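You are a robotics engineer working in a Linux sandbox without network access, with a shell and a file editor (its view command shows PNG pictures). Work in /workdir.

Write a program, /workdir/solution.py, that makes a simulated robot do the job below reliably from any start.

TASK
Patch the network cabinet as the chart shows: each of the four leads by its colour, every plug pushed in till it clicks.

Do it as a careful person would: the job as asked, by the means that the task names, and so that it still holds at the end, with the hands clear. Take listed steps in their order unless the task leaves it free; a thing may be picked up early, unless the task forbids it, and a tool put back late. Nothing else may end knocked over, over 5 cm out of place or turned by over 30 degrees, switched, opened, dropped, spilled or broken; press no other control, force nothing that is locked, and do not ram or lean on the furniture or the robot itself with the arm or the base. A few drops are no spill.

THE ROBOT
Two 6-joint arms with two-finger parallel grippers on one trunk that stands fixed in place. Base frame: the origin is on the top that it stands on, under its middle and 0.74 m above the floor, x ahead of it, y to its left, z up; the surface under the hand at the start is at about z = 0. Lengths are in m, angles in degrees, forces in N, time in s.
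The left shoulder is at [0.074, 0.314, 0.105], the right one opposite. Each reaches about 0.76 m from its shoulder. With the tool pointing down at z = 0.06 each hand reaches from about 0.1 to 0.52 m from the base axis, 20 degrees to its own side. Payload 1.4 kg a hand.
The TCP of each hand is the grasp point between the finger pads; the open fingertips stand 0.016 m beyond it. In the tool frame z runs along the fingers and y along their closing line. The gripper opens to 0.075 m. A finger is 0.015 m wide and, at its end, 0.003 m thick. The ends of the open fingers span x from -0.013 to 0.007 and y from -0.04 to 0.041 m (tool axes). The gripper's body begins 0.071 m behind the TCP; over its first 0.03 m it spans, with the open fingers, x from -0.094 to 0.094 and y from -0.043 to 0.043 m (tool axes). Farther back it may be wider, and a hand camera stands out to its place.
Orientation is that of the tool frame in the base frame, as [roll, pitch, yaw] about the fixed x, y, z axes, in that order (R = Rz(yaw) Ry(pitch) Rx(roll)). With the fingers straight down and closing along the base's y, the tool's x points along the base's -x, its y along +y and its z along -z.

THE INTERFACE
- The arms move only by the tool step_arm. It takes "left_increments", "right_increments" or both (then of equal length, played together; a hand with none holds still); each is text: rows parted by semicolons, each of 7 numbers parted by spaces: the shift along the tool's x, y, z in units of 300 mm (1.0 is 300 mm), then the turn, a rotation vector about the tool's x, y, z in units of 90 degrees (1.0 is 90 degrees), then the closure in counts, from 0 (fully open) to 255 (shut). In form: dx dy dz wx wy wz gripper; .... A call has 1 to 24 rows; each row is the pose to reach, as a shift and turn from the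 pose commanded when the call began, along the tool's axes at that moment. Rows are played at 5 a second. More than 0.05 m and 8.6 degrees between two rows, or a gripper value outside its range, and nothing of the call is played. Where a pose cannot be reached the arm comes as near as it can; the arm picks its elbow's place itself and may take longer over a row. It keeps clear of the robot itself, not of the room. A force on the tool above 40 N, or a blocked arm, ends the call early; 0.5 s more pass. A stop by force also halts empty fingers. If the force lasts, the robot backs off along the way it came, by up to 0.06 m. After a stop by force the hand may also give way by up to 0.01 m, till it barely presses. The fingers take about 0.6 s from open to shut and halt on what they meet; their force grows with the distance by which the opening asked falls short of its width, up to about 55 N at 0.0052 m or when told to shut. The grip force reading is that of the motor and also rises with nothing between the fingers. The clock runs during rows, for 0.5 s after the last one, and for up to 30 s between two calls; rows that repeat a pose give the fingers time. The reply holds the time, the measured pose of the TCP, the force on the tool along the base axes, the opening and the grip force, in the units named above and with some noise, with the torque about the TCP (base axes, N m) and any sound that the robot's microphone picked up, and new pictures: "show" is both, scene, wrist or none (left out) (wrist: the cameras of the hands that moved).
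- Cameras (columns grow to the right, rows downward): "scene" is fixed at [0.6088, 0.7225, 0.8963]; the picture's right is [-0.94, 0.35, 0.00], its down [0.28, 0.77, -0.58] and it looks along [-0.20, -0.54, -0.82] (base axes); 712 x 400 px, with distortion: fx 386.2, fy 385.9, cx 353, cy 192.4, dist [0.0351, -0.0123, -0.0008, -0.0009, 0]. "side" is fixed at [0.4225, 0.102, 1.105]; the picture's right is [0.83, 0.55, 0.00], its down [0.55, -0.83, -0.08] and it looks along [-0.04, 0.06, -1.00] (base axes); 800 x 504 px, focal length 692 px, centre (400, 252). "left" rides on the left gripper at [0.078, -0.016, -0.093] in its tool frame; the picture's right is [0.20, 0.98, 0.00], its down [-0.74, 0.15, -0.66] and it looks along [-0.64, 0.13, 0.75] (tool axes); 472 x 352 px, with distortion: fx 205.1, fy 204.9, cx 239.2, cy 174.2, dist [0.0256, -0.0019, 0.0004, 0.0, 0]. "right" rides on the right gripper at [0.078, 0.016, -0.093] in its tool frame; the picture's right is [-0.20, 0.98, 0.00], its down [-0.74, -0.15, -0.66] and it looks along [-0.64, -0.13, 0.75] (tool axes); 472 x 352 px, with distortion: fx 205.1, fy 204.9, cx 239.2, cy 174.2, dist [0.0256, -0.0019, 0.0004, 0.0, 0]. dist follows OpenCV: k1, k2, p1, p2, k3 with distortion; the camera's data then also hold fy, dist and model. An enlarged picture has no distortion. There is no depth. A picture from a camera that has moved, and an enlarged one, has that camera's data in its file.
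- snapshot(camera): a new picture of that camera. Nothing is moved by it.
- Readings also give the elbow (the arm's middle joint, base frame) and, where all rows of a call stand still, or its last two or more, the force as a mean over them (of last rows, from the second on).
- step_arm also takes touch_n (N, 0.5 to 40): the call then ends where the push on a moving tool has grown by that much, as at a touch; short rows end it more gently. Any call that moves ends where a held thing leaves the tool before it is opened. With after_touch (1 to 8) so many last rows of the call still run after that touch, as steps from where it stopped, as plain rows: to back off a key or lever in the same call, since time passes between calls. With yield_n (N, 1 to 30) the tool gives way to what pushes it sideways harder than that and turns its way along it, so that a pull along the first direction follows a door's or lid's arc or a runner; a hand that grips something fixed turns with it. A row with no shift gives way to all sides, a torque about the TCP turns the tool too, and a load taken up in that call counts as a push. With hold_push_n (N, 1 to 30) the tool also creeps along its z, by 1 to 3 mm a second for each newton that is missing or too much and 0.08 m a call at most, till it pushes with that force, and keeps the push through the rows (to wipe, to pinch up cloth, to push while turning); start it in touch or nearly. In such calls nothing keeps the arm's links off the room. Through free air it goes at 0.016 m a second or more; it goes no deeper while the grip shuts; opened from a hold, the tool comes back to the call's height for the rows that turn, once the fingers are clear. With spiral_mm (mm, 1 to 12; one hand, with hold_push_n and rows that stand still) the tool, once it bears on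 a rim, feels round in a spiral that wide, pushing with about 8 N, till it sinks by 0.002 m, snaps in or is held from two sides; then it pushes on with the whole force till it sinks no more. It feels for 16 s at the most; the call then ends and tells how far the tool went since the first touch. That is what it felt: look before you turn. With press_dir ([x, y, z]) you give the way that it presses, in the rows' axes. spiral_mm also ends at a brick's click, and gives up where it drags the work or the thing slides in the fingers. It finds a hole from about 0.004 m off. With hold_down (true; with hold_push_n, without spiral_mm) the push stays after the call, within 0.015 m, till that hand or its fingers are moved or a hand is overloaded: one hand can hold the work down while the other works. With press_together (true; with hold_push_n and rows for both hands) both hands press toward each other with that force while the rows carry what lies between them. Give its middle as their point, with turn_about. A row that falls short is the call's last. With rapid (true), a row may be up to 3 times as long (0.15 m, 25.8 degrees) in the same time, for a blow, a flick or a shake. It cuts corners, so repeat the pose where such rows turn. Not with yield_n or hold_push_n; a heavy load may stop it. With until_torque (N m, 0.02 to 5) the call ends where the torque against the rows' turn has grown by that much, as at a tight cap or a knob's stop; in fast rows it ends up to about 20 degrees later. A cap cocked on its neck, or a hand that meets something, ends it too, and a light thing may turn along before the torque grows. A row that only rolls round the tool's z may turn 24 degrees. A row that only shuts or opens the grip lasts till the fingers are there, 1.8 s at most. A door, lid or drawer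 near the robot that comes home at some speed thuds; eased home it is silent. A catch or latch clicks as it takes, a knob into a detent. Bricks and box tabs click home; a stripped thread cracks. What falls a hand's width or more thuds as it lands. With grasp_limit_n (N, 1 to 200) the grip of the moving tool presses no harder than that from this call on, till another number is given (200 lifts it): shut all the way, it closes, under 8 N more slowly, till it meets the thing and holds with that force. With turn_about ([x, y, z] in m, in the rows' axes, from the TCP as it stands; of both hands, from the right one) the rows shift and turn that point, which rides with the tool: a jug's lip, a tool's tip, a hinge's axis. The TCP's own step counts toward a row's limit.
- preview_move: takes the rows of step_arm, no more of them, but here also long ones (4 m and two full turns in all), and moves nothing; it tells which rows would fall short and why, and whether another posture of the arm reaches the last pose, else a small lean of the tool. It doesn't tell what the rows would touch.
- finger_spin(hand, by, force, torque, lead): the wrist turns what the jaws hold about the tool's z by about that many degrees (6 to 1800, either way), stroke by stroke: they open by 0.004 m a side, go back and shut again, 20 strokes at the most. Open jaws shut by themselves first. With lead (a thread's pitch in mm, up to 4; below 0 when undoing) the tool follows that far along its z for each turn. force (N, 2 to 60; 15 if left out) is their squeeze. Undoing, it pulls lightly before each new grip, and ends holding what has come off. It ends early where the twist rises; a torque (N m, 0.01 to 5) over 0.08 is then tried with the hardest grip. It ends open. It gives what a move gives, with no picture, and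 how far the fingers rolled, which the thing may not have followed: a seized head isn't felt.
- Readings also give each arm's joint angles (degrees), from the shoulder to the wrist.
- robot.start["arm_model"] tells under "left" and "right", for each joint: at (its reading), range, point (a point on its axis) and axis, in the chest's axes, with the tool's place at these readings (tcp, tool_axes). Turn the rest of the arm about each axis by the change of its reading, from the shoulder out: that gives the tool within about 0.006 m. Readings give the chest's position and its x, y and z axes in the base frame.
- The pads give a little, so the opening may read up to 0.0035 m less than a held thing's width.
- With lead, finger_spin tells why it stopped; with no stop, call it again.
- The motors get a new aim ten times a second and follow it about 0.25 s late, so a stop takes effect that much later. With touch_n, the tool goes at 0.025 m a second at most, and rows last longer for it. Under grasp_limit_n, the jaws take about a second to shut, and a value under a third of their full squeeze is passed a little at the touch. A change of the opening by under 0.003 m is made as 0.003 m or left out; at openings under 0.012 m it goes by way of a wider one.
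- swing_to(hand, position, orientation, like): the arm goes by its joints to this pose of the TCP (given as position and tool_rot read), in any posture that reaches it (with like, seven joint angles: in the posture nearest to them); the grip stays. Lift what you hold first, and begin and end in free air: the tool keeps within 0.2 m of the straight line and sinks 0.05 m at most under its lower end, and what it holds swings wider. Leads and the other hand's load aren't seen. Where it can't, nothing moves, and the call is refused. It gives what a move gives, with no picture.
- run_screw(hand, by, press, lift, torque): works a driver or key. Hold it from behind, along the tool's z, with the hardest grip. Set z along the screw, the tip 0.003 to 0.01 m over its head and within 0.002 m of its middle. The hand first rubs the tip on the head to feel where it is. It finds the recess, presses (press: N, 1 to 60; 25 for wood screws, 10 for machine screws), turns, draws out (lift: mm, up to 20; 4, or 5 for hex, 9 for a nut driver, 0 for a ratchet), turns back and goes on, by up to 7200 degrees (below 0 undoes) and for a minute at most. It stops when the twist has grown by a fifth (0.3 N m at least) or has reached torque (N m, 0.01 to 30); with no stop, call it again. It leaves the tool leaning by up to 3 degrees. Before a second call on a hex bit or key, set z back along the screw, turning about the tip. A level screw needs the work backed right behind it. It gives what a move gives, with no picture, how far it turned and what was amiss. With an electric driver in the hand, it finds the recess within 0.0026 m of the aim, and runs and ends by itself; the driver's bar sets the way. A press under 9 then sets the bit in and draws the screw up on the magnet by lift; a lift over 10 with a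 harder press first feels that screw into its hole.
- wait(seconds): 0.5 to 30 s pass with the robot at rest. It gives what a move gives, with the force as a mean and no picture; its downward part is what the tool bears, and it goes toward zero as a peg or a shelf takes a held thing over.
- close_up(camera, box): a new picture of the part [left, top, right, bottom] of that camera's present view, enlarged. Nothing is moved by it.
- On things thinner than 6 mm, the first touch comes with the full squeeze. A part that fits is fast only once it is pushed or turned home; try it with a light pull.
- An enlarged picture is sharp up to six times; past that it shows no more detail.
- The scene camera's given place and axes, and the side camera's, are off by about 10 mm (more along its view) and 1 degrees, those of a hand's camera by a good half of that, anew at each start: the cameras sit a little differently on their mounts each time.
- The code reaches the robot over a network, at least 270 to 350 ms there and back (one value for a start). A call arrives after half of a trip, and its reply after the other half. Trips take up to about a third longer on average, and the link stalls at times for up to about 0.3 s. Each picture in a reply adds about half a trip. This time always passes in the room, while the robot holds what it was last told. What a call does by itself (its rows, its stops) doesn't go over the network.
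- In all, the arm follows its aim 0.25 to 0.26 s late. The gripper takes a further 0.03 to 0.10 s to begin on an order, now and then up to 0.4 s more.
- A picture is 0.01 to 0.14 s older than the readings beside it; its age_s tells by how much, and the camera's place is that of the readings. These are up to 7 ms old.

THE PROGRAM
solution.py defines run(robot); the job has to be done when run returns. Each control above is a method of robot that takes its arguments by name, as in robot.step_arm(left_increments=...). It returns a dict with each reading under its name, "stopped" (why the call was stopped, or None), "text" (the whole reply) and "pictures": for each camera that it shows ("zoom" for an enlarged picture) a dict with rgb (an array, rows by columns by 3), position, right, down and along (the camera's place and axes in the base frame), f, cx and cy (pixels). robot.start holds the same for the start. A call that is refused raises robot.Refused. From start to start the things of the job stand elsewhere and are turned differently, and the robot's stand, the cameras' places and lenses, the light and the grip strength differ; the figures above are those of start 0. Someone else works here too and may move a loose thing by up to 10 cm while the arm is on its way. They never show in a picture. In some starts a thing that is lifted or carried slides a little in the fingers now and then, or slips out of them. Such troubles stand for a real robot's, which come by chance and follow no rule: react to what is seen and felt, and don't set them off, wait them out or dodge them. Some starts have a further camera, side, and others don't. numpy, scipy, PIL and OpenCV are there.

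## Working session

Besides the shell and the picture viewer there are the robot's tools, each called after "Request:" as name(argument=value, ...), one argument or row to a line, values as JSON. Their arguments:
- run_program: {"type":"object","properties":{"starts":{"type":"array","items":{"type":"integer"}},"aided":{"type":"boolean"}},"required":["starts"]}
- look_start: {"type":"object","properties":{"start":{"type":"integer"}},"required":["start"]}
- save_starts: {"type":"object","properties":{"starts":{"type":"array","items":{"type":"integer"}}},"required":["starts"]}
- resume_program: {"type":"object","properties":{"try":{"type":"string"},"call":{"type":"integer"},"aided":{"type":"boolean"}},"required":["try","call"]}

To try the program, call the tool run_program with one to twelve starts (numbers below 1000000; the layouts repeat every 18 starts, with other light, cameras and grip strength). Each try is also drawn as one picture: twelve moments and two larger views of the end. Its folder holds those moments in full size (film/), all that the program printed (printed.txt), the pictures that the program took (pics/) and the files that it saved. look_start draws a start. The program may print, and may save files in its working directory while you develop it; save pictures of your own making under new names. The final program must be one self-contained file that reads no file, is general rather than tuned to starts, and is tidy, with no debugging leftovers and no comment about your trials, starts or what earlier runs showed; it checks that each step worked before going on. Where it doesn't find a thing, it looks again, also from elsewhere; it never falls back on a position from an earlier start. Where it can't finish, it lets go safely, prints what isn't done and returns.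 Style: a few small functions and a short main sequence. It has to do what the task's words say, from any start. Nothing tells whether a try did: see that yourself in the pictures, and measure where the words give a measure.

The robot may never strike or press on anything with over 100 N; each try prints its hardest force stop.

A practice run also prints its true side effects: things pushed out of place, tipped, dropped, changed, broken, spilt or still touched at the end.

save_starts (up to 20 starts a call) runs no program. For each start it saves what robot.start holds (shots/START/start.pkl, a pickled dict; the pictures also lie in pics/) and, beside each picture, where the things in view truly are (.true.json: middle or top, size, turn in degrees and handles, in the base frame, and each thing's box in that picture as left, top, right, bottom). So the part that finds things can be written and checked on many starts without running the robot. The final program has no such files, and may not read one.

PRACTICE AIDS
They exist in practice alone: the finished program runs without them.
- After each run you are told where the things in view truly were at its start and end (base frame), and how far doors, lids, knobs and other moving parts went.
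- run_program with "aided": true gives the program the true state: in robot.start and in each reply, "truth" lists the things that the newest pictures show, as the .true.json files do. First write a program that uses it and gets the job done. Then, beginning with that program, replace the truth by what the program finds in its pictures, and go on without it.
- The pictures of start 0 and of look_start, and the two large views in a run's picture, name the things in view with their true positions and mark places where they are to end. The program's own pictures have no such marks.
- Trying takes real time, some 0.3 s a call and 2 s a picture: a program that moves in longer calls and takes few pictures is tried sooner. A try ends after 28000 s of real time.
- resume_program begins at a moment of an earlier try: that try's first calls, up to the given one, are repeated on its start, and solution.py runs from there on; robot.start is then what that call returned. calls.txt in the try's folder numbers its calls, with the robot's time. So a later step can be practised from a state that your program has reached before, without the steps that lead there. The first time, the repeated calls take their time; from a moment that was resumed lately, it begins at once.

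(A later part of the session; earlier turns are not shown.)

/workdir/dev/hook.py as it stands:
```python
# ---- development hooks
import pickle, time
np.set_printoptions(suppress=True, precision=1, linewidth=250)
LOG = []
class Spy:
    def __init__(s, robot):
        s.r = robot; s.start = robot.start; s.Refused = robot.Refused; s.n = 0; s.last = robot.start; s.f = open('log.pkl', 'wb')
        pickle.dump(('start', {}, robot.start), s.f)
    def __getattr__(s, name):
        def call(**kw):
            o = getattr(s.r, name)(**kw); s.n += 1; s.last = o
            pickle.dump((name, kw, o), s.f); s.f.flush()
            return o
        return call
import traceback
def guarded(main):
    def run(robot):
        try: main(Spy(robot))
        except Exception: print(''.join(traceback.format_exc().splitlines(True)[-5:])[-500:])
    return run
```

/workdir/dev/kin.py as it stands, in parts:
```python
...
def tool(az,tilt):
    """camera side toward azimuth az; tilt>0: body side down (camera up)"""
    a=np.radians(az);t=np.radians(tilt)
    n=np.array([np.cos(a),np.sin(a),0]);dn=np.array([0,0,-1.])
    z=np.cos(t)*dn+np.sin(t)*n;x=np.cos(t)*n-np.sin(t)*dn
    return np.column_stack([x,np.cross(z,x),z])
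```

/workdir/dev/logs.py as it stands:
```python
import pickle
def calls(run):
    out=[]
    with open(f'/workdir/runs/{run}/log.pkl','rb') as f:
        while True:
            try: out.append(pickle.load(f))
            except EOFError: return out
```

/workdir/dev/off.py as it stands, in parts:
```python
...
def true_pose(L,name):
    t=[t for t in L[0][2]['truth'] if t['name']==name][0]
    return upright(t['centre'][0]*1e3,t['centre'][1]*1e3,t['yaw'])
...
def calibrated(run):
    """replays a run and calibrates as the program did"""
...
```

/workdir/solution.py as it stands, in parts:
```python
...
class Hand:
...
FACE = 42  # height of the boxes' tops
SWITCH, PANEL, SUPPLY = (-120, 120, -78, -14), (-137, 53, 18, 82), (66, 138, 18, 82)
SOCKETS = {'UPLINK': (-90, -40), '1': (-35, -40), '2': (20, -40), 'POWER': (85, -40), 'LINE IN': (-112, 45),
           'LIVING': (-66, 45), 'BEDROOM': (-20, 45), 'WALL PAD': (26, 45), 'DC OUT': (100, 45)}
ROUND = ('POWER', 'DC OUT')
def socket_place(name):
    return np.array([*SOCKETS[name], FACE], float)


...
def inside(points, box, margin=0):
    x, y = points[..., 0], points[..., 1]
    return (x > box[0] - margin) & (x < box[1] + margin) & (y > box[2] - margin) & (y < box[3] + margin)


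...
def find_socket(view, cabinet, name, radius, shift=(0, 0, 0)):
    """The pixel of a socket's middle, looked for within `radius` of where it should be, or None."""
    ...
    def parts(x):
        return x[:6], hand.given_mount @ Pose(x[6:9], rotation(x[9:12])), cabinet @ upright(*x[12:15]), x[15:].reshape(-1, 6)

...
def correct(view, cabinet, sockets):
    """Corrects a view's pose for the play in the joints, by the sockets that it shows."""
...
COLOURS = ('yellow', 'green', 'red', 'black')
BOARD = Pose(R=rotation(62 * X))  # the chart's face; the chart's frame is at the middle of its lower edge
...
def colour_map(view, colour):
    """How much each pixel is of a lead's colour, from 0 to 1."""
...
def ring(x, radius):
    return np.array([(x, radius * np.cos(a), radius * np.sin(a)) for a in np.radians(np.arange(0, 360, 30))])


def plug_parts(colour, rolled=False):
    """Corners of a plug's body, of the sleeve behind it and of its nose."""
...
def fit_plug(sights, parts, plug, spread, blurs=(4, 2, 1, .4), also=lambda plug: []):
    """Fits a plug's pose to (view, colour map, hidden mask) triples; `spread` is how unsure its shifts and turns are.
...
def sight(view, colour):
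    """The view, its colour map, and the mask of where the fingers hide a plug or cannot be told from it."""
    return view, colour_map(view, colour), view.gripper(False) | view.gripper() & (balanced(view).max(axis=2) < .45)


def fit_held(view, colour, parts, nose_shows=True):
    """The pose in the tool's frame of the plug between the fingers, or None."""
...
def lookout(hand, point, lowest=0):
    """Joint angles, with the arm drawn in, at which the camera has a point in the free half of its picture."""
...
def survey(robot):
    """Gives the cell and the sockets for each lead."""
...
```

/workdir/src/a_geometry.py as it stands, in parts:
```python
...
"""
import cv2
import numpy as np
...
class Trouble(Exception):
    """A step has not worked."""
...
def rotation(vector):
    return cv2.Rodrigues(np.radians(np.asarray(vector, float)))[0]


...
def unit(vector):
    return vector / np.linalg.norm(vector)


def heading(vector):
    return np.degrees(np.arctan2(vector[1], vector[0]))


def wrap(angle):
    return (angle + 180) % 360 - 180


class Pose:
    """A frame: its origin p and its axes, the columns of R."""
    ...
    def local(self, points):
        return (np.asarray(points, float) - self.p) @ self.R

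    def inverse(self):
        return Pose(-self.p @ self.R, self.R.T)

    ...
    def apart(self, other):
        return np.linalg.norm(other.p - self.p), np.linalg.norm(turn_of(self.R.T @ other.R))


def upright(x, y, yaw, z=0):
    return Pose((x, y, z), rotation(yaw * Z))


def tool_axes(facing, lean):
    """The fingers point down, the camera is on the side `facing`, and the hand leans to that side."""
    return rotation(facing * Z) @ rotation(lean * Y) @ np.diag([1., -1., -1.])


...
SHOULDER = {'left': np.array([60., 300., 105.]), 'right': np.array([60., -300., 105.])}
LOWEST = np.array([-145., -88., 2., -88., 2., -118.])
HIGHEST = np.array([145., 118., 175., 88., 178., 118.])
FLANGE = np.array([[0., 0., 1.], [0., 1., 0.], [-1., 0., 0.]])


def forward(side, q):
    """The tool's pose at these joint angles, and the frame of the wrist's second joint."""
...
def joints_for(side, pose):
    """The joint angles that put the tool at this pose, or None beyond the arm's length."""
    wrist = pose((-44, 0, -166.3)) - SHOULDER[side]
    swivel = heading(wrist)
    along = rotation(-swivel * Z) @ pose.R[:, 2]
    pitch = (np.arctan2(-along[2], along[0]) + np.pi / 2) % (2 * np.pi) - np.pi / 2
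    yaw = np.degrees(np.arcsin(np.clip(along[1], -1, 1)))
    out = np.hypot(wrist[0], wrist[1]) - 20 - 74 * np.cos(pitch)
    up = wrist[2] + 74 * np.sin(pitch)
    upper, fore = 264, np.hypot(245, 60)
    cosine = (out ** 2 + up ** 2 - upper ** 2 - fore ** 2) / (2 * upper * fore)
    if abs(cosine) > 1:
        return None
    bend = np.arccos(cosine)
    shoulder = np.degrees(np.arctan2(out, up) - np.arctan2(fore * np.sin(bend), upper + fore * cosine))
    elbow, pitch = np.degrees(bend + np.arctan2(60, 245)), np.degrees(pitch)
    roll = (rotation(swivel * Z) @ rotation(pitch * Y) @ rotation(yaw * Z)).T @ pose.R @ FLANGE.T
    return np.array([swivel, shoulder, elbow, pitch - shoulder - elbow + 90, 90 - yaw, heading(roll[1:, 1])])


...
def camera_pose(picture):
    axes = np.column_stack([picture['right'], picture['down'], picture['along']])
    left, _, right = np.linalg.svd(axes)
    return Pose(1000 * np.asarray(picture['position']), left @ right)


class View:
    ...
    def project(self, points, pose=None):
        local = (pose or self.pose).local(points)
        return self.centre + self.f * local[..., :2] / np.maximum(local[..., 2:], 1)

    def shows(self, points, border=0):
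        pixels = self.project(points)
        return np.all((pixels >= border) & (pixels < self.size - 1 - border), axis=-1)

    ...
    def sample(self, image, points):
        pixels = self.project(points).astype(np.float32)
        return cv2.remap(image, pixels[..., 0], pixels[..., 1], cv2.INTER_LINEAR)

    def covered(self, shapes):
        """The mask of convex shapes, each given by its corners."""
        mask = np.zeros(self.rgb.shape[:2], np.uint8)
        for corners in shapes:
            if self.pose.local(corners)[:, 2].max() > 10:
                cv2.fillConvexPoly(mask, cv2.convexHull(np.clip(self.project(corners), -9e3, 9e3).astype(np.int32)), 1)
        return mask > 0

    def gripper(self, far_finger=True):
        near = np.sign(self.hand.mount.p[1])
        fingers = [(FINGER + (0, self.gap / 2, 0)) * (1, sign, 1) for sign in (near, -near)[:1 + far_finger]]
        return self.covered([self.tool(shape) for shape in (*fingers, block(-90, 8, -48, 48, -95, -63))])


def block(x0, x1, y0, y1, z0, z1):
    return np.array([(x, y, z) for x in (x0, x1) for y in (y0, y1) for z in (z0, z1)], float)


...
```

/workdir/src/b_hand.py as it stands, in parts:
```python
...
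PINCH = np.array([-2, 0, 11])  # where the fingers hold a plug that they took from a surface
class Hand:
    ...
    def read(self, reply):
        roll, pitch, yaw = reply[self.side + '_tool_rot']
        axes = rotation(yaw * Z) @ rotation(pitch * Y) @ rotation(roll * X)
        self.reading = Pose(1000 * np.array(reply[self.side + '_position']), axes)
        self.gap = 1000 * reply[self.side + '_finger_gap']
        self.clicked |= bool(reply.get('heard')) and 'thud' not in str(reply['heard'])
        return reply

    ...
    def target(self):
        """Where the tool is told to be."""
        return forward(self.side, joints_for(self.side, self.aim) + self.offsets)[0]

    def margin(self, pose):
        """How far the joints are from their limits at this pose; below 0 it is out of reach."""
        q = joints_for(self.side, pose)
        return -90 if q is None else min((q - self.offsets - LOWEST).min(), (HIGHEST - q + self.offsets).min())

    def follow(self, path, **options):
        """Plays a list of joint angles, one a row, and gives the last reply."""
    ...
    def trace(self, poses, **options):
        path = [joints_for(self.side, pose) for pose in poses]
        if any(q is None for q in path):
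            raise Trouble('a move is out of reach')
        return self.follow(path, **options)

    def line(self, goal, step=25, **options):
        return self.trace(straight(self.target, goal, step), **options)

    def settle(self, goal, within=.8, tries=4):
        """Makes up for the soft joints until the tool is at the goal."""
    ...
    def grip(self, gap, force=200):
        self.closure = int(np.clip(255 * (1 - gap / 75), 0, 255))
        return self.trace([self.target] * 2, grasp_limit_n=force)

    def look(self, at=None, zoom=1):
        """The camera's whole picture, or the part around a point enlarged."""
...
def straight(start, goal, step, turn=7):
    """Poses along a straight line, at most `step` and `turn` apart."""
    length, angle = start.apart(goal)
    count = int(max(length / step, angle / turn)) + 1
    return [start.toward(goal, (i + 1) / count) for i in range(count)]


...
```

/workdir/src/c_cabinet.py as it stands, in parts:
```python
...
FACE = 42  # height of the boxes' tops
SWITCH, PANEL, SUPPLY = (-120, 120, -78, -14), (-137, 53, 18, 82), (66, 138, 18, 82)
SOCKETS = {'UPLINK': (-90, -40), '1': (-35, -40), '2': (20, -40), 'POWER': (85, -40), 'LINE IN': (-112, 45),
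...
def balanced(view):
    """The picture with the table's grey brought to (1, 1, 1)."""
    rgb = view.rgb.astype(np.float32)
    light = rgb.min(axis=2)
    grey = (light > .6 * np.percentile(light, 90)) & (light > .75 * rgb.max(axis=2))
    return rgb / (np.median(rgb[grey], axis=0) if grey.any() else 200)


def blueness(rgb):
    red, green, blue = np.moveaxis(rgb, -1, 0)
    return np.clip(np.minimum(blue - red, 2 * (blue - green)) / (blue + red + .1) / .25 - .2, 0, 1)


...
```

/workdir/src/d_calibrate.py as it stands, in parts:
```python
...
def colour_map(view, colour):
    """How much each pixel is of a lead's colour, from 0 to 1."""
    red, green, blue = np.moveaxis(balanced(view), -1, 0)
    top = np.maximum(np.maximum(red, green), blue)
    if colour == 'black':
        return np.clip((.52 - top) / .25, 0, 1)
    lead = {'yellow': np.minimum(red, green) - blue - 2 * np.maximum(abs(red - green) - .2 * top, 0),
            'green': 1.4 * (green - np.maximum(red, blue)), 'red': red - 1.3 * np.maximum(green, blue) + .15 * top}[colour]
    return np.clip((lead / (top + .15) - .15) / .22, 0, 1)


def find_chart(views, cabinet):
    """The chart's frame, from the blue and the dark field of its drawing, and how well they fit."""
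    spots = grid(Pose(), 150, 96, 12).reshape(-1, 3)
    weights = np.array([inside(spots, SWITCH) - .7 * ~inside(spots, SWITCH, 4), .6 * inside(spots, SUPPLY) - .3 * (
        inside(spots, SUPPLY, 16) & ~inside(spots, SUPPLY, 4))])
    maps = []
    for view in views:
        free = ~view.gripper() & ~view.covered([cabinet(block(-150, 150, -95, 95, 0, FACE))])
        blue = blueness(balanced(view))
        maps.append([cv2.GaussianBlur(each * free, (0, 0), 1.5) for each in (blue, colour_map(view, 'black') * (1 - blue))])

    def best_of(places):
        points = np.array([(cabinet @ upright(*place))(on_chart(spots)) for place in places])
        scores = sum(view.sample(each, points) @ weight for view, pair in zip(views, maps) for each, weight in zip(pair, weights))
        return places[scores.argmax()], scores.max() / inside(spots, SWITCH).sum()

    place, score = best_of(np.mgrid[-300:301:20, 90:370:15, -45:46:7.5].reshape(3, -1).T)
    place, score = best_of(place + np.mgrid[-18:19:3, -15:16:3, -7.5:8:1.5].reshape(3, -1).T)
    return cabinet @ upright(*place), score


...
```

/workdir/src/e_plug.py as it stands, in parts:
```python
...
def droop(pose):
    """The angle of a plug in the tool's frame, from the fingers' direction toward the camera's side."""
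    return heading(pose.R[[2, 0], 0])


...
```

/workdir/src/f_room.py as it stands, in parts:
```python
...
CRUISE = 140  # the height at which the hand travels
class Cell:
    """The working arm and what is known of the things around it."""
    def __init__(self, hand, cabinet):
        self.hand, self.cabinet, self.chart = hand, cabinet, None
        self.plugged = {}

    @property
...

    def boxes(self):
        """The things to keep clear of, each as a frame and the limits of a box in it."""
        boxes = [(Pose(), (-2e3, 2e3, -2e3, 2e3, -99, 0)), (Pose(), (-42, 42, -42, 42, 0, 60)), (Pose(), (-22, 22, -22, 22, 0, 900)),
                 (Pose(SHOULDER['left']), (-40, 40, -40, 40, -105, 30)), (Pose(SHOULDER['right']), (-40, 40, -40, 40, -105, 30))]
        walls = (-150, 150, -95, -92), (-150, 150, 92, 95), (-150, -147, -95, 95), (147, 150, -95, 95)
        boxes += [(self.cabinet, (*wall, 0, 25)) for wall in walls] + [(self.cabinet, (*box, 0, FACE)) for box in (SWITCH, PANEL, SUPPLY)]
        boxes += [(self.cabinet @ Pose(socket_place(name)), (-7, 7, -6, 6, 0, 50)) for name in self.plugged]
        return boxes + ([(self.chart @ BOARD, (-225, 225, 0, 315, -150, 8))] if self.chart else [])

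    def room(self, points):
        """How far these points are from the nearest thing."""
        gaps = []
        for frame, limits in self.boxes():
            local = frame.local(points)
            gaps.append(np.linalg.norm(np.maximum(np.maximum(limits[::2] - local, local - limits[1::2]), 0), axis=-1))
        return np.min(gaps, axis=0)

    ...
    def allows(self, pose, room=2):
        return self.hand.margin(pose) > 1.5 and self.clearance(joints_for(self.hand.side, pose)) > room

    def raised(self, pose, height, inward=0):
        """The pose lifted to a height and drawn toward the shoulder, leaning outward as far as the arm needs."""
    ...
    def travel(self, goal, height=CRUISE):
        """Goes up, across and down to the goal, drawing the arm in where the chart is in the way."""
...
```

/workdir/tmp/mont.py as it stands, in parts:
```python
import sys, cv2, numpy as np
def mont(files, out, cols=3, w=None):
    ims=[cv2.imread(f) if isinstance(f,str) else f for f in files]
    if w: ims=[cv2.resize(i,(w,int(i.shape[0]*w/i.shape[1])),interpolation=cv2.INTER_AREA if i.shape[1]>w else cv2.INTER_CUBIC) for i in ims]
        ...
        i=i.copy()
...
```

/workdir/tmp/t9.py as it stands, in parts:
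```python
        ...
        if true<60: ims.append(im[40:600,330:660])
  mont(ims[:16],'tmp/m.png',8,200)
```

```bash
cd /workdir; git init -q 2>/dev/null; mv src/h_handle.py tmp/h_handle_old.py
python3 - <<'E'
import re
s=open('src/a_geometry.py').read()
s=s.replace('''    """The joint angles that put the tool at this pose, or None beyond the arm's length."""''','''    """The joint angles that put the tool at this pose; beyond its length the arm stretches toward it."""''')
s=s.replace('''    cosine = (out ** 2 + up ** 2 - upper ** 2 - fore ** 2) / (2 * upper * fore)
    if abs(cosine) > 1:
        return None
''','''    cosine = np.clip((out ** 2 + up ** 2 - upper ** 2 - fore ** 2) / (2 * upper * fore), -1, 1)
''')
s=s.replace("HIGHEST = np","BENT = np.array([0, 0, 30, 0, 0, 0])  # how far the elbow is kept from its limit, so that the arm has reach to spare\nHIGHEST = np")
s=s.replace("LOWEST = np.array([-145., -88., 2., -88., 2., -118.])\nBENT = np.array([0, 0, 30, 0, 0, 0])  # how far the elbow is kept from its limit, so that the arm has reach to spare\nHIGHEST = np.array([145., 118., 175., 88., 178., 118.])\n",
 "LOWEST = np.array([-145., -88., 2., -88., 2., -118.])\nHIGHEST = np.array([145., 118., 175., 88., 178., 118.])\nBENT = np.array([0, 0, 30, 0, 0, 0])  # the elbow stays this far from its limit, so that there is reach to spare\n")
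open('src/a_geometry.py','w').write(s)
s=open('src/b_hand.py').read()
s=s.replace('''        q = joints_for(self.side, pose)
        return -90 if q is None else min((q - self.offsets - LOWEST).min(), (HIGHEST - q + self.offsets).min())''','''        q = joints_for(self.side, pose) - self.offsets
        return min((q - LOWEST - BENT).min(), (HIGHEST - q).min())''')
s=s.replace('''        path = [joints_for(self.side, pose) for pose in poses]
        if any(q is None for q in path):
            raise Trouble('a move is out of reach')
        return self.follow(path, **options)''','''        return self.follow([joints_for(self.side, pose) for pose in poses], **options)''')
open('src/b_hand.py','w').write(s)
s=open('src/f_room.py').read()
s=s.replace("        self.plugged = {}\n","        self.plugged, self.last_seen = {}, {}\n")
s=s.replace('''    def boxes(self):''','''    def homeward(self, point):
        """The heading from a point to the shoulder."""
        return heading(SHOULDER[self.hand.side] - point)

    def boxes(self):''')
open('src/f_room.py','w').write(s.rstrip('\n')+'\n')
E
cat > src/h_search.py <<'E'


# ------------------------------------------------------------------ finding a plug

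def resting_place(cell, view, pixel):
    """Where a plug lies that is seen at this pixel: on one of the boxes, or else on the table."""
    ray = view.ray(pixel)
    high, low = (view.pose.p + ray * (height - view.pose.p[2]) / min(ray[2], -.01) for height in (FACE + 6, 6))
    return high if any(inside(cell.cabinet.local(high), box) for box in (SWITCH, PANEL, SUPPLY)) else low


def plug_spots(cell, view, colour):
    """Places where the picture has a lone patch of the colour that is as thick as a plug, the likeliest first."""
    known = [cell.cabinet(socket_place(name) + block(-8, 8, -6, 6, 0, 38 * (name in cell.plugged))) for name in SOCKETS]
    shade = colour_map(view, colour) * ~(view.gripper() | view.covered([*known, (cell.chart @ BOARD)(block(-225, 225, 0, 315, 0, 1))]))
    depth = cv2.distanceTransform((cv2.resize(shade, None, fx=3, fy=3) > .5).astype(np.uint8), cv2.DIST_L2, 5) / 3
    rated, spots = [], []
    for row, column in np.argwhere((depth > 1) & (depth == cv2.dilate(depth, np.ones((9, 9))))):
        point = resting_place(cell, view, (np.array([column, row]) - 1) / 3)
        thickness = 2 * depth[row, column] * view.pose.local(point)[2] / view.f
        if 8.5 < thickness < 24 and np.linalg.norm(point - SHOULDER[view.hand.side]) < 800:
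            around = view.sample(shade, point + ring(0, 24)[None] @ view.pose.R[:, [2, 0, 1]].T).mean()
            rated += [(abs(thickness - 15) / 15 + around, point)] if around < .45 else []
    for _, point in sorted(rated, key=lambda each: each[0]):
        if all(np.linalg.norm(point - spot) > 24 for spot in spots):
            spots.append(point)
    return spots


def fit_lying(view, colour, spot):
    """The pose of the plug that lies at about this spot, or None."""
    sights, spread = [sight(view, colour)], (10, 10, 4, 15, 10, 20)

    def best(fits):
        return min(fits, key=lambda fit: (fit[1] + 1) / (fit[2] + 1))

    rough = best(fit_plug(sights, plug_parts(colour), upright(*spot[:2], yaw, spot[2]), spread, (4, 2)) for yaw in range(0, 180, 45))[0]
    plug, wrong, area = best(fit_plug(sights, plug_parts(colour, rolled), upright(*rough.p[:2], heading(rough.R[:, 0]) + flip, spot[2]), spread)
                             for flip in (0, 180) for rolled in (False, True)[:1 + (colour != 'black')])
    return plug if area > 350 and wrong < .04 * area and plug.p[2] > -20 else None


def plugs_in_sight(cell, colour, near=None):
    """The free plugs of a colour that the camera sees from here, one by one; with `near`, the nearest first."""
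    hand = cell.hand
    view = hand.look()
    spots = plug_spots(cell, view, colour)
    for spot in (spots if near is None else sorted(spots, key=lambda spot: np.linalg.norm(spot - near)))[:5]:
        plug = fit_lying(hand.look(spot, np.clip(np.linalg.norm(spot - view.pose.p) / 70, 2.4, 6)), colour, spot)
        if plug:
            yield plug


def viewpoints(cell, near):
    """Poses from which to look for a plug: first with the arm drawn in, then from over the table."""
    shoulder = SHOULDER[cell.hand.side] * (1, 1, 0)
    points = [upright(*shoulder[:2], cell.homeward(cell.cabinet.p) + turn)(-far * X) for turn in (-100, -45, 0, 45, 100) for far in (400, 230)]
    for point in sorted(points, key=lambda point: np.linalg.norm(point - near)):
        yield forward(cell.hand.side, lookout(cell.hand, point, CRUISE))[0]
    points = [cell.cabinet((u, v, 165)) for u in (-340, -220, -80, 80, 220, 340) for v in (-130, 20)]
    for point in sorted(points, key=lambda point: np.linalg.norm(point - near)):
        yield cell.raised(Pose(point, tool_axes(cell.homeward(point), 10)), 0)


def find_plugs(cell, colour, near):
    """The free plugs of a lead, looked for first around a point."""
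    wanted = 2 - list(cell.plugged.values()).count(colour)
    for pose in viewpoints(cell, near):
        if pose and cell.allows(pose, 15):
            cell.travel(pose)
            plugs = list(islice(plugs_in_sight(cell, colour), wanted))
            if plugs:
                return plugs
    raise Trouble('no free %s plug is to be seen' % colour)
E
cat > src/i_handle.py <<'E'


# ------------------------------------------------------------------ taking a plug

LIGHT, FIRM = 4, 50  # grips: a plug can turn in the light one
OPEN = 32  # the fingers' gap around a plug
GRIP_AT = np.array([-6, 0, 0])  # the point of a plug that is pinched
TIPS = np.array([(0, sign * (OPEN / 2 + out), z) for sign in (1, -1) for out, z in ((1, 8), (5, -8))])  # the open fingers
AWKWARD = 20  # a grasp that costs more only serves to lay the plug anew


def pinching(point, axes):
    """The tool's pose with its pinch at a point."""
    return Pose(point - axes @ PINCH, axes)


def best_grasp(cell, plug):
    """The cost and pose of the best grasp. It is cheap with the camera over the nose and the hand about upright."""
    options = [(reverse / 4 + max(2.2 * lean, -lean / 2) + 1.2 * abs(aside) + abs(skew) / 2.5, reverse + skew, lean, aside)
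               for reverse in (0, 180) for skew in (0, -14, 14, -28, 28) for lean in (0, -8, 6, -16, 14, -24, 22, 30, 40)
               for aside in (0, -8, 8, -16, 16, -28, 28)]
    for cost, turn, lean, aside in sorted(options):
        facing = heading(plug.R[:, 0]) + turn
        grasp = pinching(plug(GRIP_AT), rotation(aside * upright(0, 0, facing).R[:, 0]) @ tool_axes(facing, lean))
        if cell.allows(grasp) and cell.allows(grasp + 22 * Z) and cell.room(grasp(TIPS) + 5 * Z).min() > 1:
            return cost, grasp
    return np.inf, None


def approach(cell, colour, plug):
    """Brings the open fingers over a plug. Gives the plug's pose as seen from there, and its grasp's cost and pose."""
    cell.hand.closure = int(255 * (1 - OPEN / 75))
    for _ in range(4):
        grasp = best_grasp(cell, plug)[1]
        if not grasp:
            raise Trouble('the plug cannot be reached')
        hover = cell.raised(grasp + 35 * Z, 0) or grasp + 22 * Z
        cell.travel(hover, CRUISE if cell.hand.pose.apart(hover)[0] > 40 else 0)
        plug = next(plugs_in_sight(cell, colour, plug.p), None)
        if not plug:
            raise Trouble('the plug is no longer where it was')
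        cell.last_seen[colour] = plug.p
        cost, better = best_grasp(cell, plug)
        if better and np.less(better.apart(grasp), (25, 25)).all():
            return plug, cost, better
    raise Trouble('the plug does not stay where it is seen')


def take(cell, grasp):
    """Sets the fingers down around a plug, grips it lightly and lifts it."""
    hand = cell.hand
    hand.line(grasp + 14 * Z)
    hand.settle(grasp + 14 * Z, 1.2, 3)
    hand.line(hand.target + (-19 * Z), 5, touch_n=8)
    hand.line(Pose(hand.target.p * (1, 1, 0) + hand.pose.p[2] * Z, hand.target.R))
    hand.grip(0, LIGHT)
    hand.line(hand.target + 20 * Z, 10)
    if not 9 < hand.gap < 19:
        raise Trouble('the fingers have missed the plug')


def let_go(hand):
    hand.grip(OPEN)
    hand.line(hand.target @ Pose(-35 * Z), 10)


def lay_down(cell, colour, axes, nose, height=8):
    """Lays the held plug beside the cabinet where it is easy to take. At the tool's `axes` its nose has the heading `nose`."""
    hand, last = cell.hand, cell.last_seen[colour]
    anchors = [cell.cabinet(socket_place(name)) for name, each in cell.plugged.items() if each == colour]
    places = [cell.cabinet((u, v, height)) for u in range(-300, 301, 30) for v in range(-240, 91, 30)]
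    places = [place for place in places if np.linalg.norm(place - last) > 25 and not inside(cell.cabinet.local(place), (-150, 150, -95, 95), 45)]
    options = [(np.linalg.norm(place - last) + .5 * abs(turn) + sum(3 * max(np.linalg.norm(place - each) - 230, 0) for each in anchors), turn, place)
               for place in places for turn in range(-180, 180, 15) if abs(wrap(nose + turn - cell.homeward(place))) < 70]
    for _, turn, place in sorted(options, key=lambda option: option[0]):
        goal, again = pinching(place, rotation(turn * Z) @ axes), pinching(place, tool_axes(nose + turn, 0))
        if hand.margin(again + 35 * Z) > 15 and cell.allows(again, 15) and cell.allows(goal) and cell.allows(goal + 25 * Z):
            cell.travel(goal + 20 * Z, 125 if inside(cell.cabinet.local(hand.pose.p), (-150, 150, -95, 95), 20) else 70)
            hand.line(goal, 5, touch_n=8)
            cell.last_seen[colour] = place
            break
    let_go(hand)


class Held:
    """The plug between the fingers: its pose in the tool's frame, as last seen."""

    def __init__(self, hand, colour):
        self.hand, self.colour = hand, colour
        self.rolled = colour != 'black' and hand.gap < 13.2  # gripped by its broad faces
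        self.parts = plug_parts(colour, self.rolled)
        self.measure()

    def measure(self):
        self.pose = 9 < self.hand.gap < 16 and fit_held(self.hand.look(self.hand.pose((0, 0, 18)), 3.2), self.colour, self.parts)
        if not self.pose:
            raise Trouble('the plug does not sit well in the fingers')
        self.tip, self.angle = self.pose(self.parts[2][:, 0].max() * X), droop(self.pose)

    def tip_at(self, point, facing, tilt=0):
        """The tool's pose that has the plug's tip at a point and its nose `tilt` from straight down."""
        axes = tool_axes(facing, self.angle - tilt)
        return Pose(point - axes @ self.tip, axes)


def fetch(cell, colour, name):
    """Finds a free plug of the lead and takes it. One that lies awkwardly is first laid anew."""
    for _ in range(4):
        plugs = find_plugs(cell, colour, cell.last_seen.get(colour, cell.cabinet(socket_place(name) * (9, 0, 0))))
        plug, cost, grasp = approach(cell, colour, min(plugs, key=lambda plug: best_grasp(cell, plug)[0]))
        take(cell, grasp)
        if cost < AWKWARD:
            return Held(cell.hand, colour)
        lay_down(cell, colour, grasp.R, heading(grasp.R[:, 0] * np.sign(grasp.R[:, 0] @ plug.R[:, 0])))
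    raise Trouble('the plug keeps lying awkwardly')


# ------------------------------------------------------------------ plugging in

def turning_path(cell, held, u, beyond):
    """Poses that set the plug's tip against the back of the switch and carry the hand over it, `beyond` past upright."""
    back, tilt = cell.cabinet.R[:, 1], max(min(47 - 4 * held.rolled, held.angle - 12), held.angle - 48)
    start = held.tip_at(cell.cabinet((u, SWITCH[3] + 4 + held.rolled, FACE - 12)), cell.front, tilt)
    reach, path = start(PINCH) - start(held.tip), [start + 12 * back + 22 * Z, start]
    for part in (.25, .5, .75, 1):
        pinch = start(held.tip) + rotation(part * tilt * cell.cabinet.R[:, 0]) @ reach - beyond * part ** .5 * (back + .3 * Z)
        path.append(pinching(pinch, tool_axes(cell.front, 14 + (held.angle - tilt - 14) * (1 - part ** 2))))
    return path + [path[-1] + (beyond + 6) * back, path[-1] + (beyond + 8) * back + 26 * Z]


def turn_nose_down(cell, held, name):
    """Turns the plug between the fingers until it points nearly along them."""
    hand, wish = cell.hand, SOCKETS[name][0] + 20 * np.sign(cell.cabinet.local(cell.last_seen[held.colour])[0])
    spots = sorted(range(-105, 106, 5), key=lambda u: abs(u - wish) - 6 * min([30] + [abs(u - SOCKETS[each][0]) for each in cell.plugged]))
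    for _ in range(4):
        paths = (turning_path(cell, held, u, 11) for u in spots)
        path = next((path for path in paths if all(cell.allows(pose, -3) for pose in path)), None)
        if not path:
            break
        cell.travel(path[0], CRUISE if hand.pose.apart(path[0])[0] > 60 else 0)
        hand.settle(path[0], 1.5)
        path = [pose + (hand.target.p - hand.pose.p) for pose in path]
        hand.trace(sum((straight(a, b, 4, 4) for a, b in zip([hand.target] + path[1:], path[1:])), []))
        held.measure()
        if held.angle < 38:
            return
    raise Trouble('the plug cannot be turned nose down')


def locate_socket(cell, name):
    """Where the hand has to think the socket, by the sockets that its camera sees from here."""
    view, place = cell.hand.look(), cell.cabinet(socket_place(name))
    free = [each for each in SOCKETS if each not in cell.plugged and view.shows(cell.cabinet(socket_place(each)), 10)]
    sockets = {each: find_socket(view, cell.cabinet, each, 6) for each in free}
    sockets = {each: pixel for each, pixel in sockets.items() if pixel is not None}
    if not sockets:
        return place
    believed = view.tool
    correct(view, cell.cabinet, sockets)
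    return believed(view.tool.local(place))


def press(hand, force, rows=None, **options):
    """Pushes straight down and tells whether something has clicked."""
    hand.trace(rows or [hand.target] * 10, hold_push_n=force, press_dir=[float(part) for part in hand.aim.R.T @ -Z], **options)
    hand.aim = hand.reading
    return hand.clicked


def insert(cell, held, name):
    """Lines the upright plug up over its socket and pushes it in until it clicks."""
    hand, socket = cell.hand, cell.cabinet(socket_place(name))
    side = 90 * np.sign(SOCKETS[name][0])
    turns = (side, -side) if held.rolled else (0, side / 3, -side / 3) if name in ROUND else (0,)
    facing = next((cell.front + turn for turn in turns
                   if all(cell.allows(held.tip_at(socket + z * Z, cell.front + turn), -8) for z in (-12, 14))), None)
    if facing is None:
        raise Trouble('the socket is out of reach')
    hand.grip(0, FIRM)
    cell.travel(held.tip_at(socket + 15 * Z, facing), 130)
    for _ in range(3):
        held.measure()
        hand.settle(held.tip_at(socket + 14 * Z, facing), 2)
        hand.settle(held.tip_at(locate_socket(cell, name) + 4 * Z, facing), .7)
        hand.clicked = False
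        hand.line(hand.target + (-9 * Z), 3, touch_n=5)
        if press(hand, 28, spiral_mm=5):
            return let_go(hand)
        hand.line(hand.target + (socket[2] + 14 - hand.pose(held.tip)[2]) * Z, 5)
    raise Trouble('the plug does not click in')
E
cat > src/y_main.py <<'E'


# ------------------------------------------------------------------ the job

def free_hand(cell, colour):
    """Lays down what the fingers hold and lifts the hand clear."""
    hand = cell.hand
    if hand.closure == 255 and hand.gap > 8:
        hand.line(hand.target + 15 * Z, 8)
        lay_down(cell, colour, tool_axes(0, -20), 0, 26)
    else:
        let_go(hand)


def connect(cell, colour, name):
    """Puts a free plug of the lead into a socket."""
    try:
        held = fetch(cell, colour, name)
        turn_nose_down(cell, held, name)
        insert(cell, held, name)
        cell.plugged[name] = colour
    except Trouble as trouble:
        print('%s plug for %s: %s' % (colour, name, trouble))
        free_hand(cell, colour)


ORDER = ('green', 'red', 'yellow', 'black')


def run(robot):
    cell, plan = survey(robot)
    for colour in ORDER:
        for name in plan[colour]:
            for _ in range(3):
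                if name not in cell.plugged:
                    connect(cell, colour, name)
    cell.travel(forward(cell.hand.side, lookout(cell.hand, cell.cabinet.p, CRUISE))[0])
    print('not done:', [name for names in plan.values() for name in names if name not in cell.plugged])
E
sed -i 's/^import cv2$/from itertools import islice\n\nimport cv2/' src/a_geometry.py
cat > dev/watch.py <<'E'
# ---- logs the truth beside the program's beliefs (aided runs); never feeds it back
NOTES = open('notes.txt', 'w'); W = {}
def note(*a):
    NOTES.write(' '.join([str(W['spy'].n)] + [str(x) for x in a]) + '\n'); NOTES.flush()
def fixed_shot(at=None, zoom=1, cam=None):
    r = W['spy']; pics = r.start['pictures']; cam = cam or ('side' if 'side' in pics else 'scene'); c = pics[cam]
    if at is None: return r.snapshot(camera=cam)
    size = np.array(c['rgb'].shape[1::-1]); l = camera_pose(c).local(at); m = np.array([c['cx'], c['cy']]) + c['f'] * l[:2] / l[2]
    k = np.clip(m - size / zoom / 2, 0, size - size / zoom)
    return r.close_up(camera=cam, box=[float(v) for v in (*k, *k + size / zoom)])
def true_near(point, colour):
    """the true plug nearest to a point, in the cabinet's frame"""
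    cell = W['cell']; ts = [t for t in W.get('truth') or [] if t['name'] == colour + ' plug']
    if not ts: return None
    t = min(ts, key=lambda t: np.linalg.norm(W['T'].local(np.array(t['centre']) * 1e3) - cell.cabinet.local(point)))
    return W['T'].local(np.array(t['centre']) * 1e3).round().astype(int), t['tilt'], int(wrap(t['yaw'] - 90 - heading(-W['T'].R[:, 1])))
def watch(name, after, owner=None):
    space = owner.__dict__ if owner else globals(); f = space[name]
    def g(*a, **k):
        out = f(*a, **k); after(out, *a, **k); return out
    setattr(owner, name, g) if owner else space.__setitem__(name, g)
def _survey(out, robot):
    W['cell'] = out[0]; t = [t for t in robot.start.get('truth') or [] if t['name'] == 'network cabinet']
    W['T'] = upright(t[0]['centre'][0] * 1e3, t[0]['centre'][1] * 1e3, t[0]['yaw']) if t else None
    h = out[0].hand; c = out[0]; pickle.dump((h.offsets, h.mount.p, h.mount.R, c.cabinet.p, c.cabinet.R), open('cal.pkl', 'wb'))
    pickle.dump((h.side, c.chart.p, c.chart.R, out[1]), open('cell.pkl', 'wb'))
    note('survey', h.side, 'PLAN WRONG' * (out[1] != {'yellow': ('LINE IN', 'UPLINK'), 'green': ('BEDROOM', '1'), 'red': ('WALL PAD', '2'), 'black': ('DC OUT', 'POWER')}))
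watch('survey', _survey)
def _look(out, hand, *a, **k): W['truth'] = W['spy'].last.get('truth')
watch('look', _look, Hand)
def said(p): c = W['cell']; return '%s az %d' % (c.cabinet.local(p.p).round().astype(int), wrap(heading(p.R[:, 0]) - c.front))
watch('approach', lambda o, cell, colour, plug: note(' grasp', said(o[0]), 'cost %d' % o[1], '| true', true_near(o[0].p, colour)))
watch('lay_down', lambda o, cell, colour, *a: note(' laid', cell.cabinet.local(cell.last_seen[colour]).round()))
def _measure(o, held):
    h = held.hand; W['held'] = held; t = true_near(h.pose(held.pose.p), held.colour)
    lean = np.degrees(np.arcsin(-unit(h.pose.R[:, 0] * (1, 1, 0)) @ h.pose.R[:, 2]))
    note('  held', held.pose.p, '%.0f' % held.angle, 'R' * held.rolled, *(('| %.0f%+d' % (lean, t[1]), 'err', (W['cell'].cabinet.local(h.pose(held.pose(1.5 * X))) - t[0]).round()) if t else ()))
watch('measure', _measure, Held)
def _locate(o, cell, name): W['socket'] = o
watch('locate_socket', _locate)
def _press(o, hand, force, *a, **k):
    r = W['spy'].last; c = W['cell']
    note('  press', c.cabinet.R.T @ (hand.pose(W['held'].tip) - W['socket']), 'went', c.cabinet.R.T @ np.array(r.get('the %s tool went since the first touch' % hand.side, (0, 0, 0))) * 1e3, r.get('heard') or '', (r['stopped'] or '').split(': ')[-1][:14])
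watch('press', _press)
_connect = connect
def connect(cell, colour, name):
    note(colour, name); _connect(cell, colour, name); note('=>', 'IN' if name in cell.plugged else 'failed', 't=%d' % W['spy'].last.get('time', 0))
    if name in cell.plugged and SOCKETS[name][1] < 0: W['shot'] = True
_find = find_plugs
def find_plugs(cell, *a):
    o = _find(cell, *a); fixed_shot(cell.cabinet.p, 1.4); return o
def print(*a): note('!!', *a)
_run = run
def run(robot):
    W['spy'] = Spy(robot)
    try: _run(W['spy'])
    except Exception: note('CRASH', ''.join(traceback.format_exc().splitlines(True)[-7:])[-700:])
E
cat dev/mk.sh; dev/mk.sh dev/hook.py dev/watch.py; python3 -c "
import ast;ast.parse(open('solution.py').read())"
cat > tmp/t14.py <<'E'
exec(open('/workdir/dev/off.py').read())
import time
for run in ('019_start2','018_start5','018_start13'):
    try: L,h,V,cab,T=calibrated(run)
    except Exception as e: print(run,e);continue
    cell=Cell(h,cab);cell.chart=cab@T.inverse()@true_pose(L,'patch chart')@Pose(-91*Y)
    for v in [v for v in V if v.f<250][1:6]:
        for col in COLOURS:
            tr=[T.local(np.array(t['centre'])*1e3) for t in v.truth if t['name']==col+' plug'];t0=time.time()
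            sp=[cab.local(s) for s in plug_spots(cell,v,col)]
            print(v.index,col[0],len(tr),[int(min([np.linalg.norm(s-t) for t in tr]+[99])) for s in sp],end=' ')
        print('%.2f'%(time.time()-t0))
E
ls runs | tail -12; python3 tmp/t14.py
```

```text
#!/bin/bash
cd /workdir; cat src/[a-y]_*.py "$@" > solution.py
012_start2
013_start13
014_start1
014_start13
014_start2
014_start5
015_start2
015_start5
016_start2
017_start2
018_start2
019_start2
8 y 2 [] 8 g 2 [8, 12] 8 r 2 [3] 8 b 2 [99, 99, 99, 99, 99, 99, 99, 99, 99, 99, 99, 99, 99] 0.04
15 y 2 [2, 1] 15 g 2 [] 15 r 2 [57] 15 b 2 [99, 99, 99, 99, 99, 99, 99, 99, 99, 99, 99, 99, 99, 99, 99, 99, 99] 0.04
17 y 2 [3, 3] 17 g 2 [] 17 r 2 [8, 9] 17 b 2 [5, 99, 99, 99, 99, 99, 99, 99, 99, 99, 99, 99, 99, 99, 99, 99, 99, 99] 0.04
19 y 2 [] 19 g 2 [7] 19 r 2 [] 19 b 2 [99, 99, 99, 99, 99, 99, 99, 99, 99, 99] 0.04
21 y 2 [5, 9] 21 g 2 [] 21 r 2 [] 21 b 2 [99, 99, 99] 0.03
018_start5 [Errno 2] No such file or directory: '/workdir/runs/018_start5/log.pkl'
018_start13 [Errno 2] No such file or directory: '/workdir/runs/018_start13/log.pkl'
```

```bash
cd /workdir; cat > tmp/t15.py <<'E'
exec(open('/workdir/dev/off.py').read())
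ims=[]
for run in ('019_start2','014_start5','014_start13'):
    L,h,V,cab,T=calibrated(run)
    cell=Cell(h,cab);cell.chart=cab@T.inverse()@true_pose(L,'patch chart')@Pose(-91*Y)
    for v in [v for v in V if v.f<250][1:4]:
        im=v.rgb[...,::-1].copy()
        for i,s in enumerate(plug_spots(cell,v,'black')):
            p=tuple(v.project(s).astype(int));cv2.circle(im,p,7,(255,0,255),1);cv2.putText(im,str(i),(p[0]+7,p[1]),0,.4,(0,255,255),1)
        ims.append(im)
mont(ims,'tmp/m.png',3)
E
python3 tmp/t15.py
```

```text
(no output)
```

View /workdir/tmp/m.png

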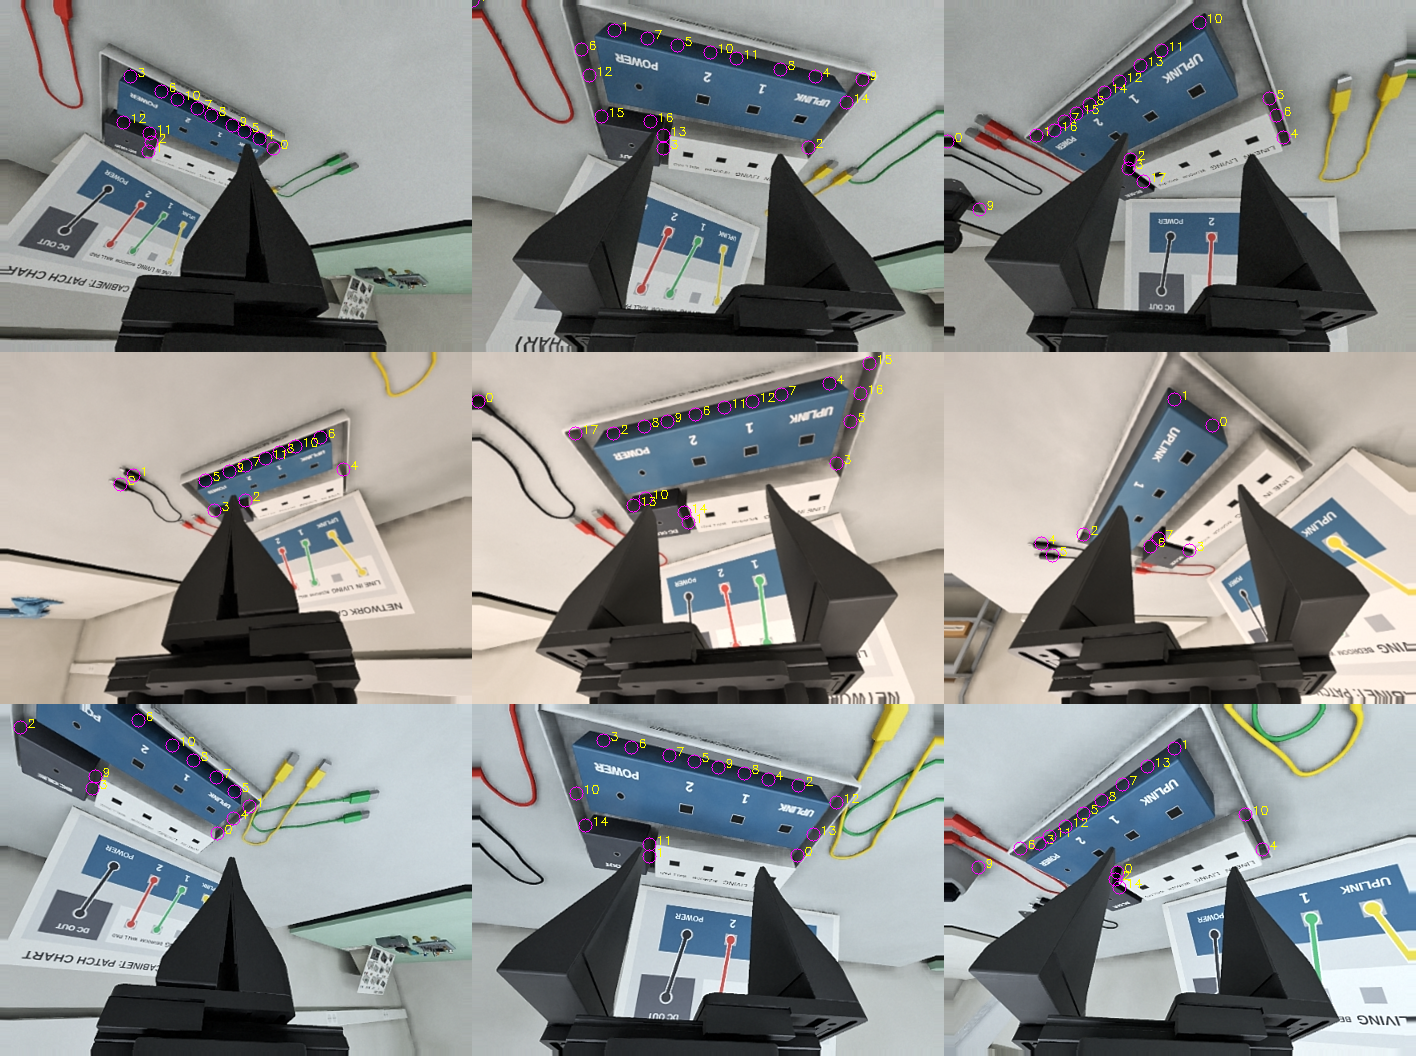

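```bash
cd /workdir; cat > tmp/t16.py <<'E'
exec(open('/workdir/dev/off.py').read())
for run in ('019_start2','014_start5','014_start13','014_start1'):
    try: L,h,V,cab,T=calibrated(run)
    except Exception: continue
    M=cab@T.inverse();o=[];s=[];w=[]
    for v in V:
        if v.f>400 or not v.truth: continue
        b=balanced(v).max(axis=2);g=v.gripper()
        def val(p):
            if not v.shows(p,4): return []
            x,y=v.project(p).round().astype(int)
            return [] if g[y,x] else [int(100*b[y-1:y+2,x-1:x+2].min())]
        for t in v.truth:
            if t['name']=='black plug': o+=val(M(np.array(t['centre'])*1e3))
        s+=val(cab((120,30,42)));w+=val(cab((0,-78,32)))
    print(run,'plug',o,'supply',s,'switch side',w)
E
python3 tmp/t16.py
```

```text
019_start2 plug [] supply [40, 44, 41, 36, 40, 41, 40, 38, 35] switch side [22, 20, 31, 38, 39]
014_start5 plug [17, 8, 4, 4, 8, 5, 4, 9] supply [44, 47, 47, 56, 43, 47, 49, 46] switch side [38, 27, 27, 38, 39, 41]
014_start13 plug [6, 5] supply [47, 50, 45, 42, 43, 47, 45] switch side [31, 32, 36, 41, 38, 35]
```

```bash
cd /workdir; python3 - <<'E'
s=open('src/d_calibrate.py').read()
s=s.replace("return np.clip((.52 - top) / .25, 0, 1)","return np.clip((.37 - top - np.maximum(blue - red - .04, 0)) / .14, 0, 1)")
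s=s.replace("""        blue = blueness(balanced(view))
        maps.append([cv2.GaussianBlur(each * free, (0, 0), 1.5) for each in (blue, colour_map(view, 'black') * (1 - blue))])""","""        blue, dark = blueness(balanced(view)), np.clip(2.1 - 4 * balanced(view).max(axis=2), 0, 1)
        maps.append([cv2.GaussianBlur(each * free, (0, 0), 1.5) for each in (blue, dark * (1 - blue))])""")
open('src/d_calibrate.py','w').write(s)
s=open('src/h_search.py').read()
s=s.replace("rated += [(abs(thickness - 15) / 15 + around, point)] if around < .45 else []","rated += [(abs(thickness - 15) / 15 + around + inside(cell.cabinet.local(point), TRAY, 15), point)] if around < .45 else []")
open('src/h_search.py','w').write(s)
s=open('src/c_cabinet.py').read()
s=s.replace("SWITCH, PANEL, SUPPLY = (-120","TRAY, SWITCH, PANEL, SUPPLY = (-150, 150, -95, 95), (-120")
open('src/c_cabinet.py','w').write(s)
s=open('src/i_handle.py').read()
s=s.replace("(-150, 150, -95, 95)","TRAY")
open('src/i_handle.py','w').write(s)
s=open('src/d_calibrate.py').read()
s=s.replace("block(-150, 150, -95, 95, 0, FACE)","block(*TRAY, 0, FACE)")
open('src/d_calibrate.py','w').write(s)
E
dev/mk.sh dev/hook.py dev/watch.py; python3 tmp/t14.py | head -5
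```

```text
8 y 2 [] 8 g 2 [8, 12] 8 r 2 [3] 8 b 2 [99, 99, 99, 99, 99, 99, 99, 99, 99, 99, 99, 99] 0.04
15 y 2 [2, 1] 15 g 2 [] 15 r 2 [57] 15 b 2 [99, 99, 99, 99] 0.04
17 y 2 [3, 3] 17 g 2 [] 17 r 2 [8, 9] 17 b 2 [7, 99, 99, 99, 99, 99] 0.03
19 y 2 [] 19 g 2 [7] 19 r 2 [] 19 b 2 [99, 99, 99, 99, 99, 99, 99, 99] 0.03
21 y 2 [5, 9] 21 g 2 [] 21 r 2 [] 21 b 2 [99, 99] 0.03
```

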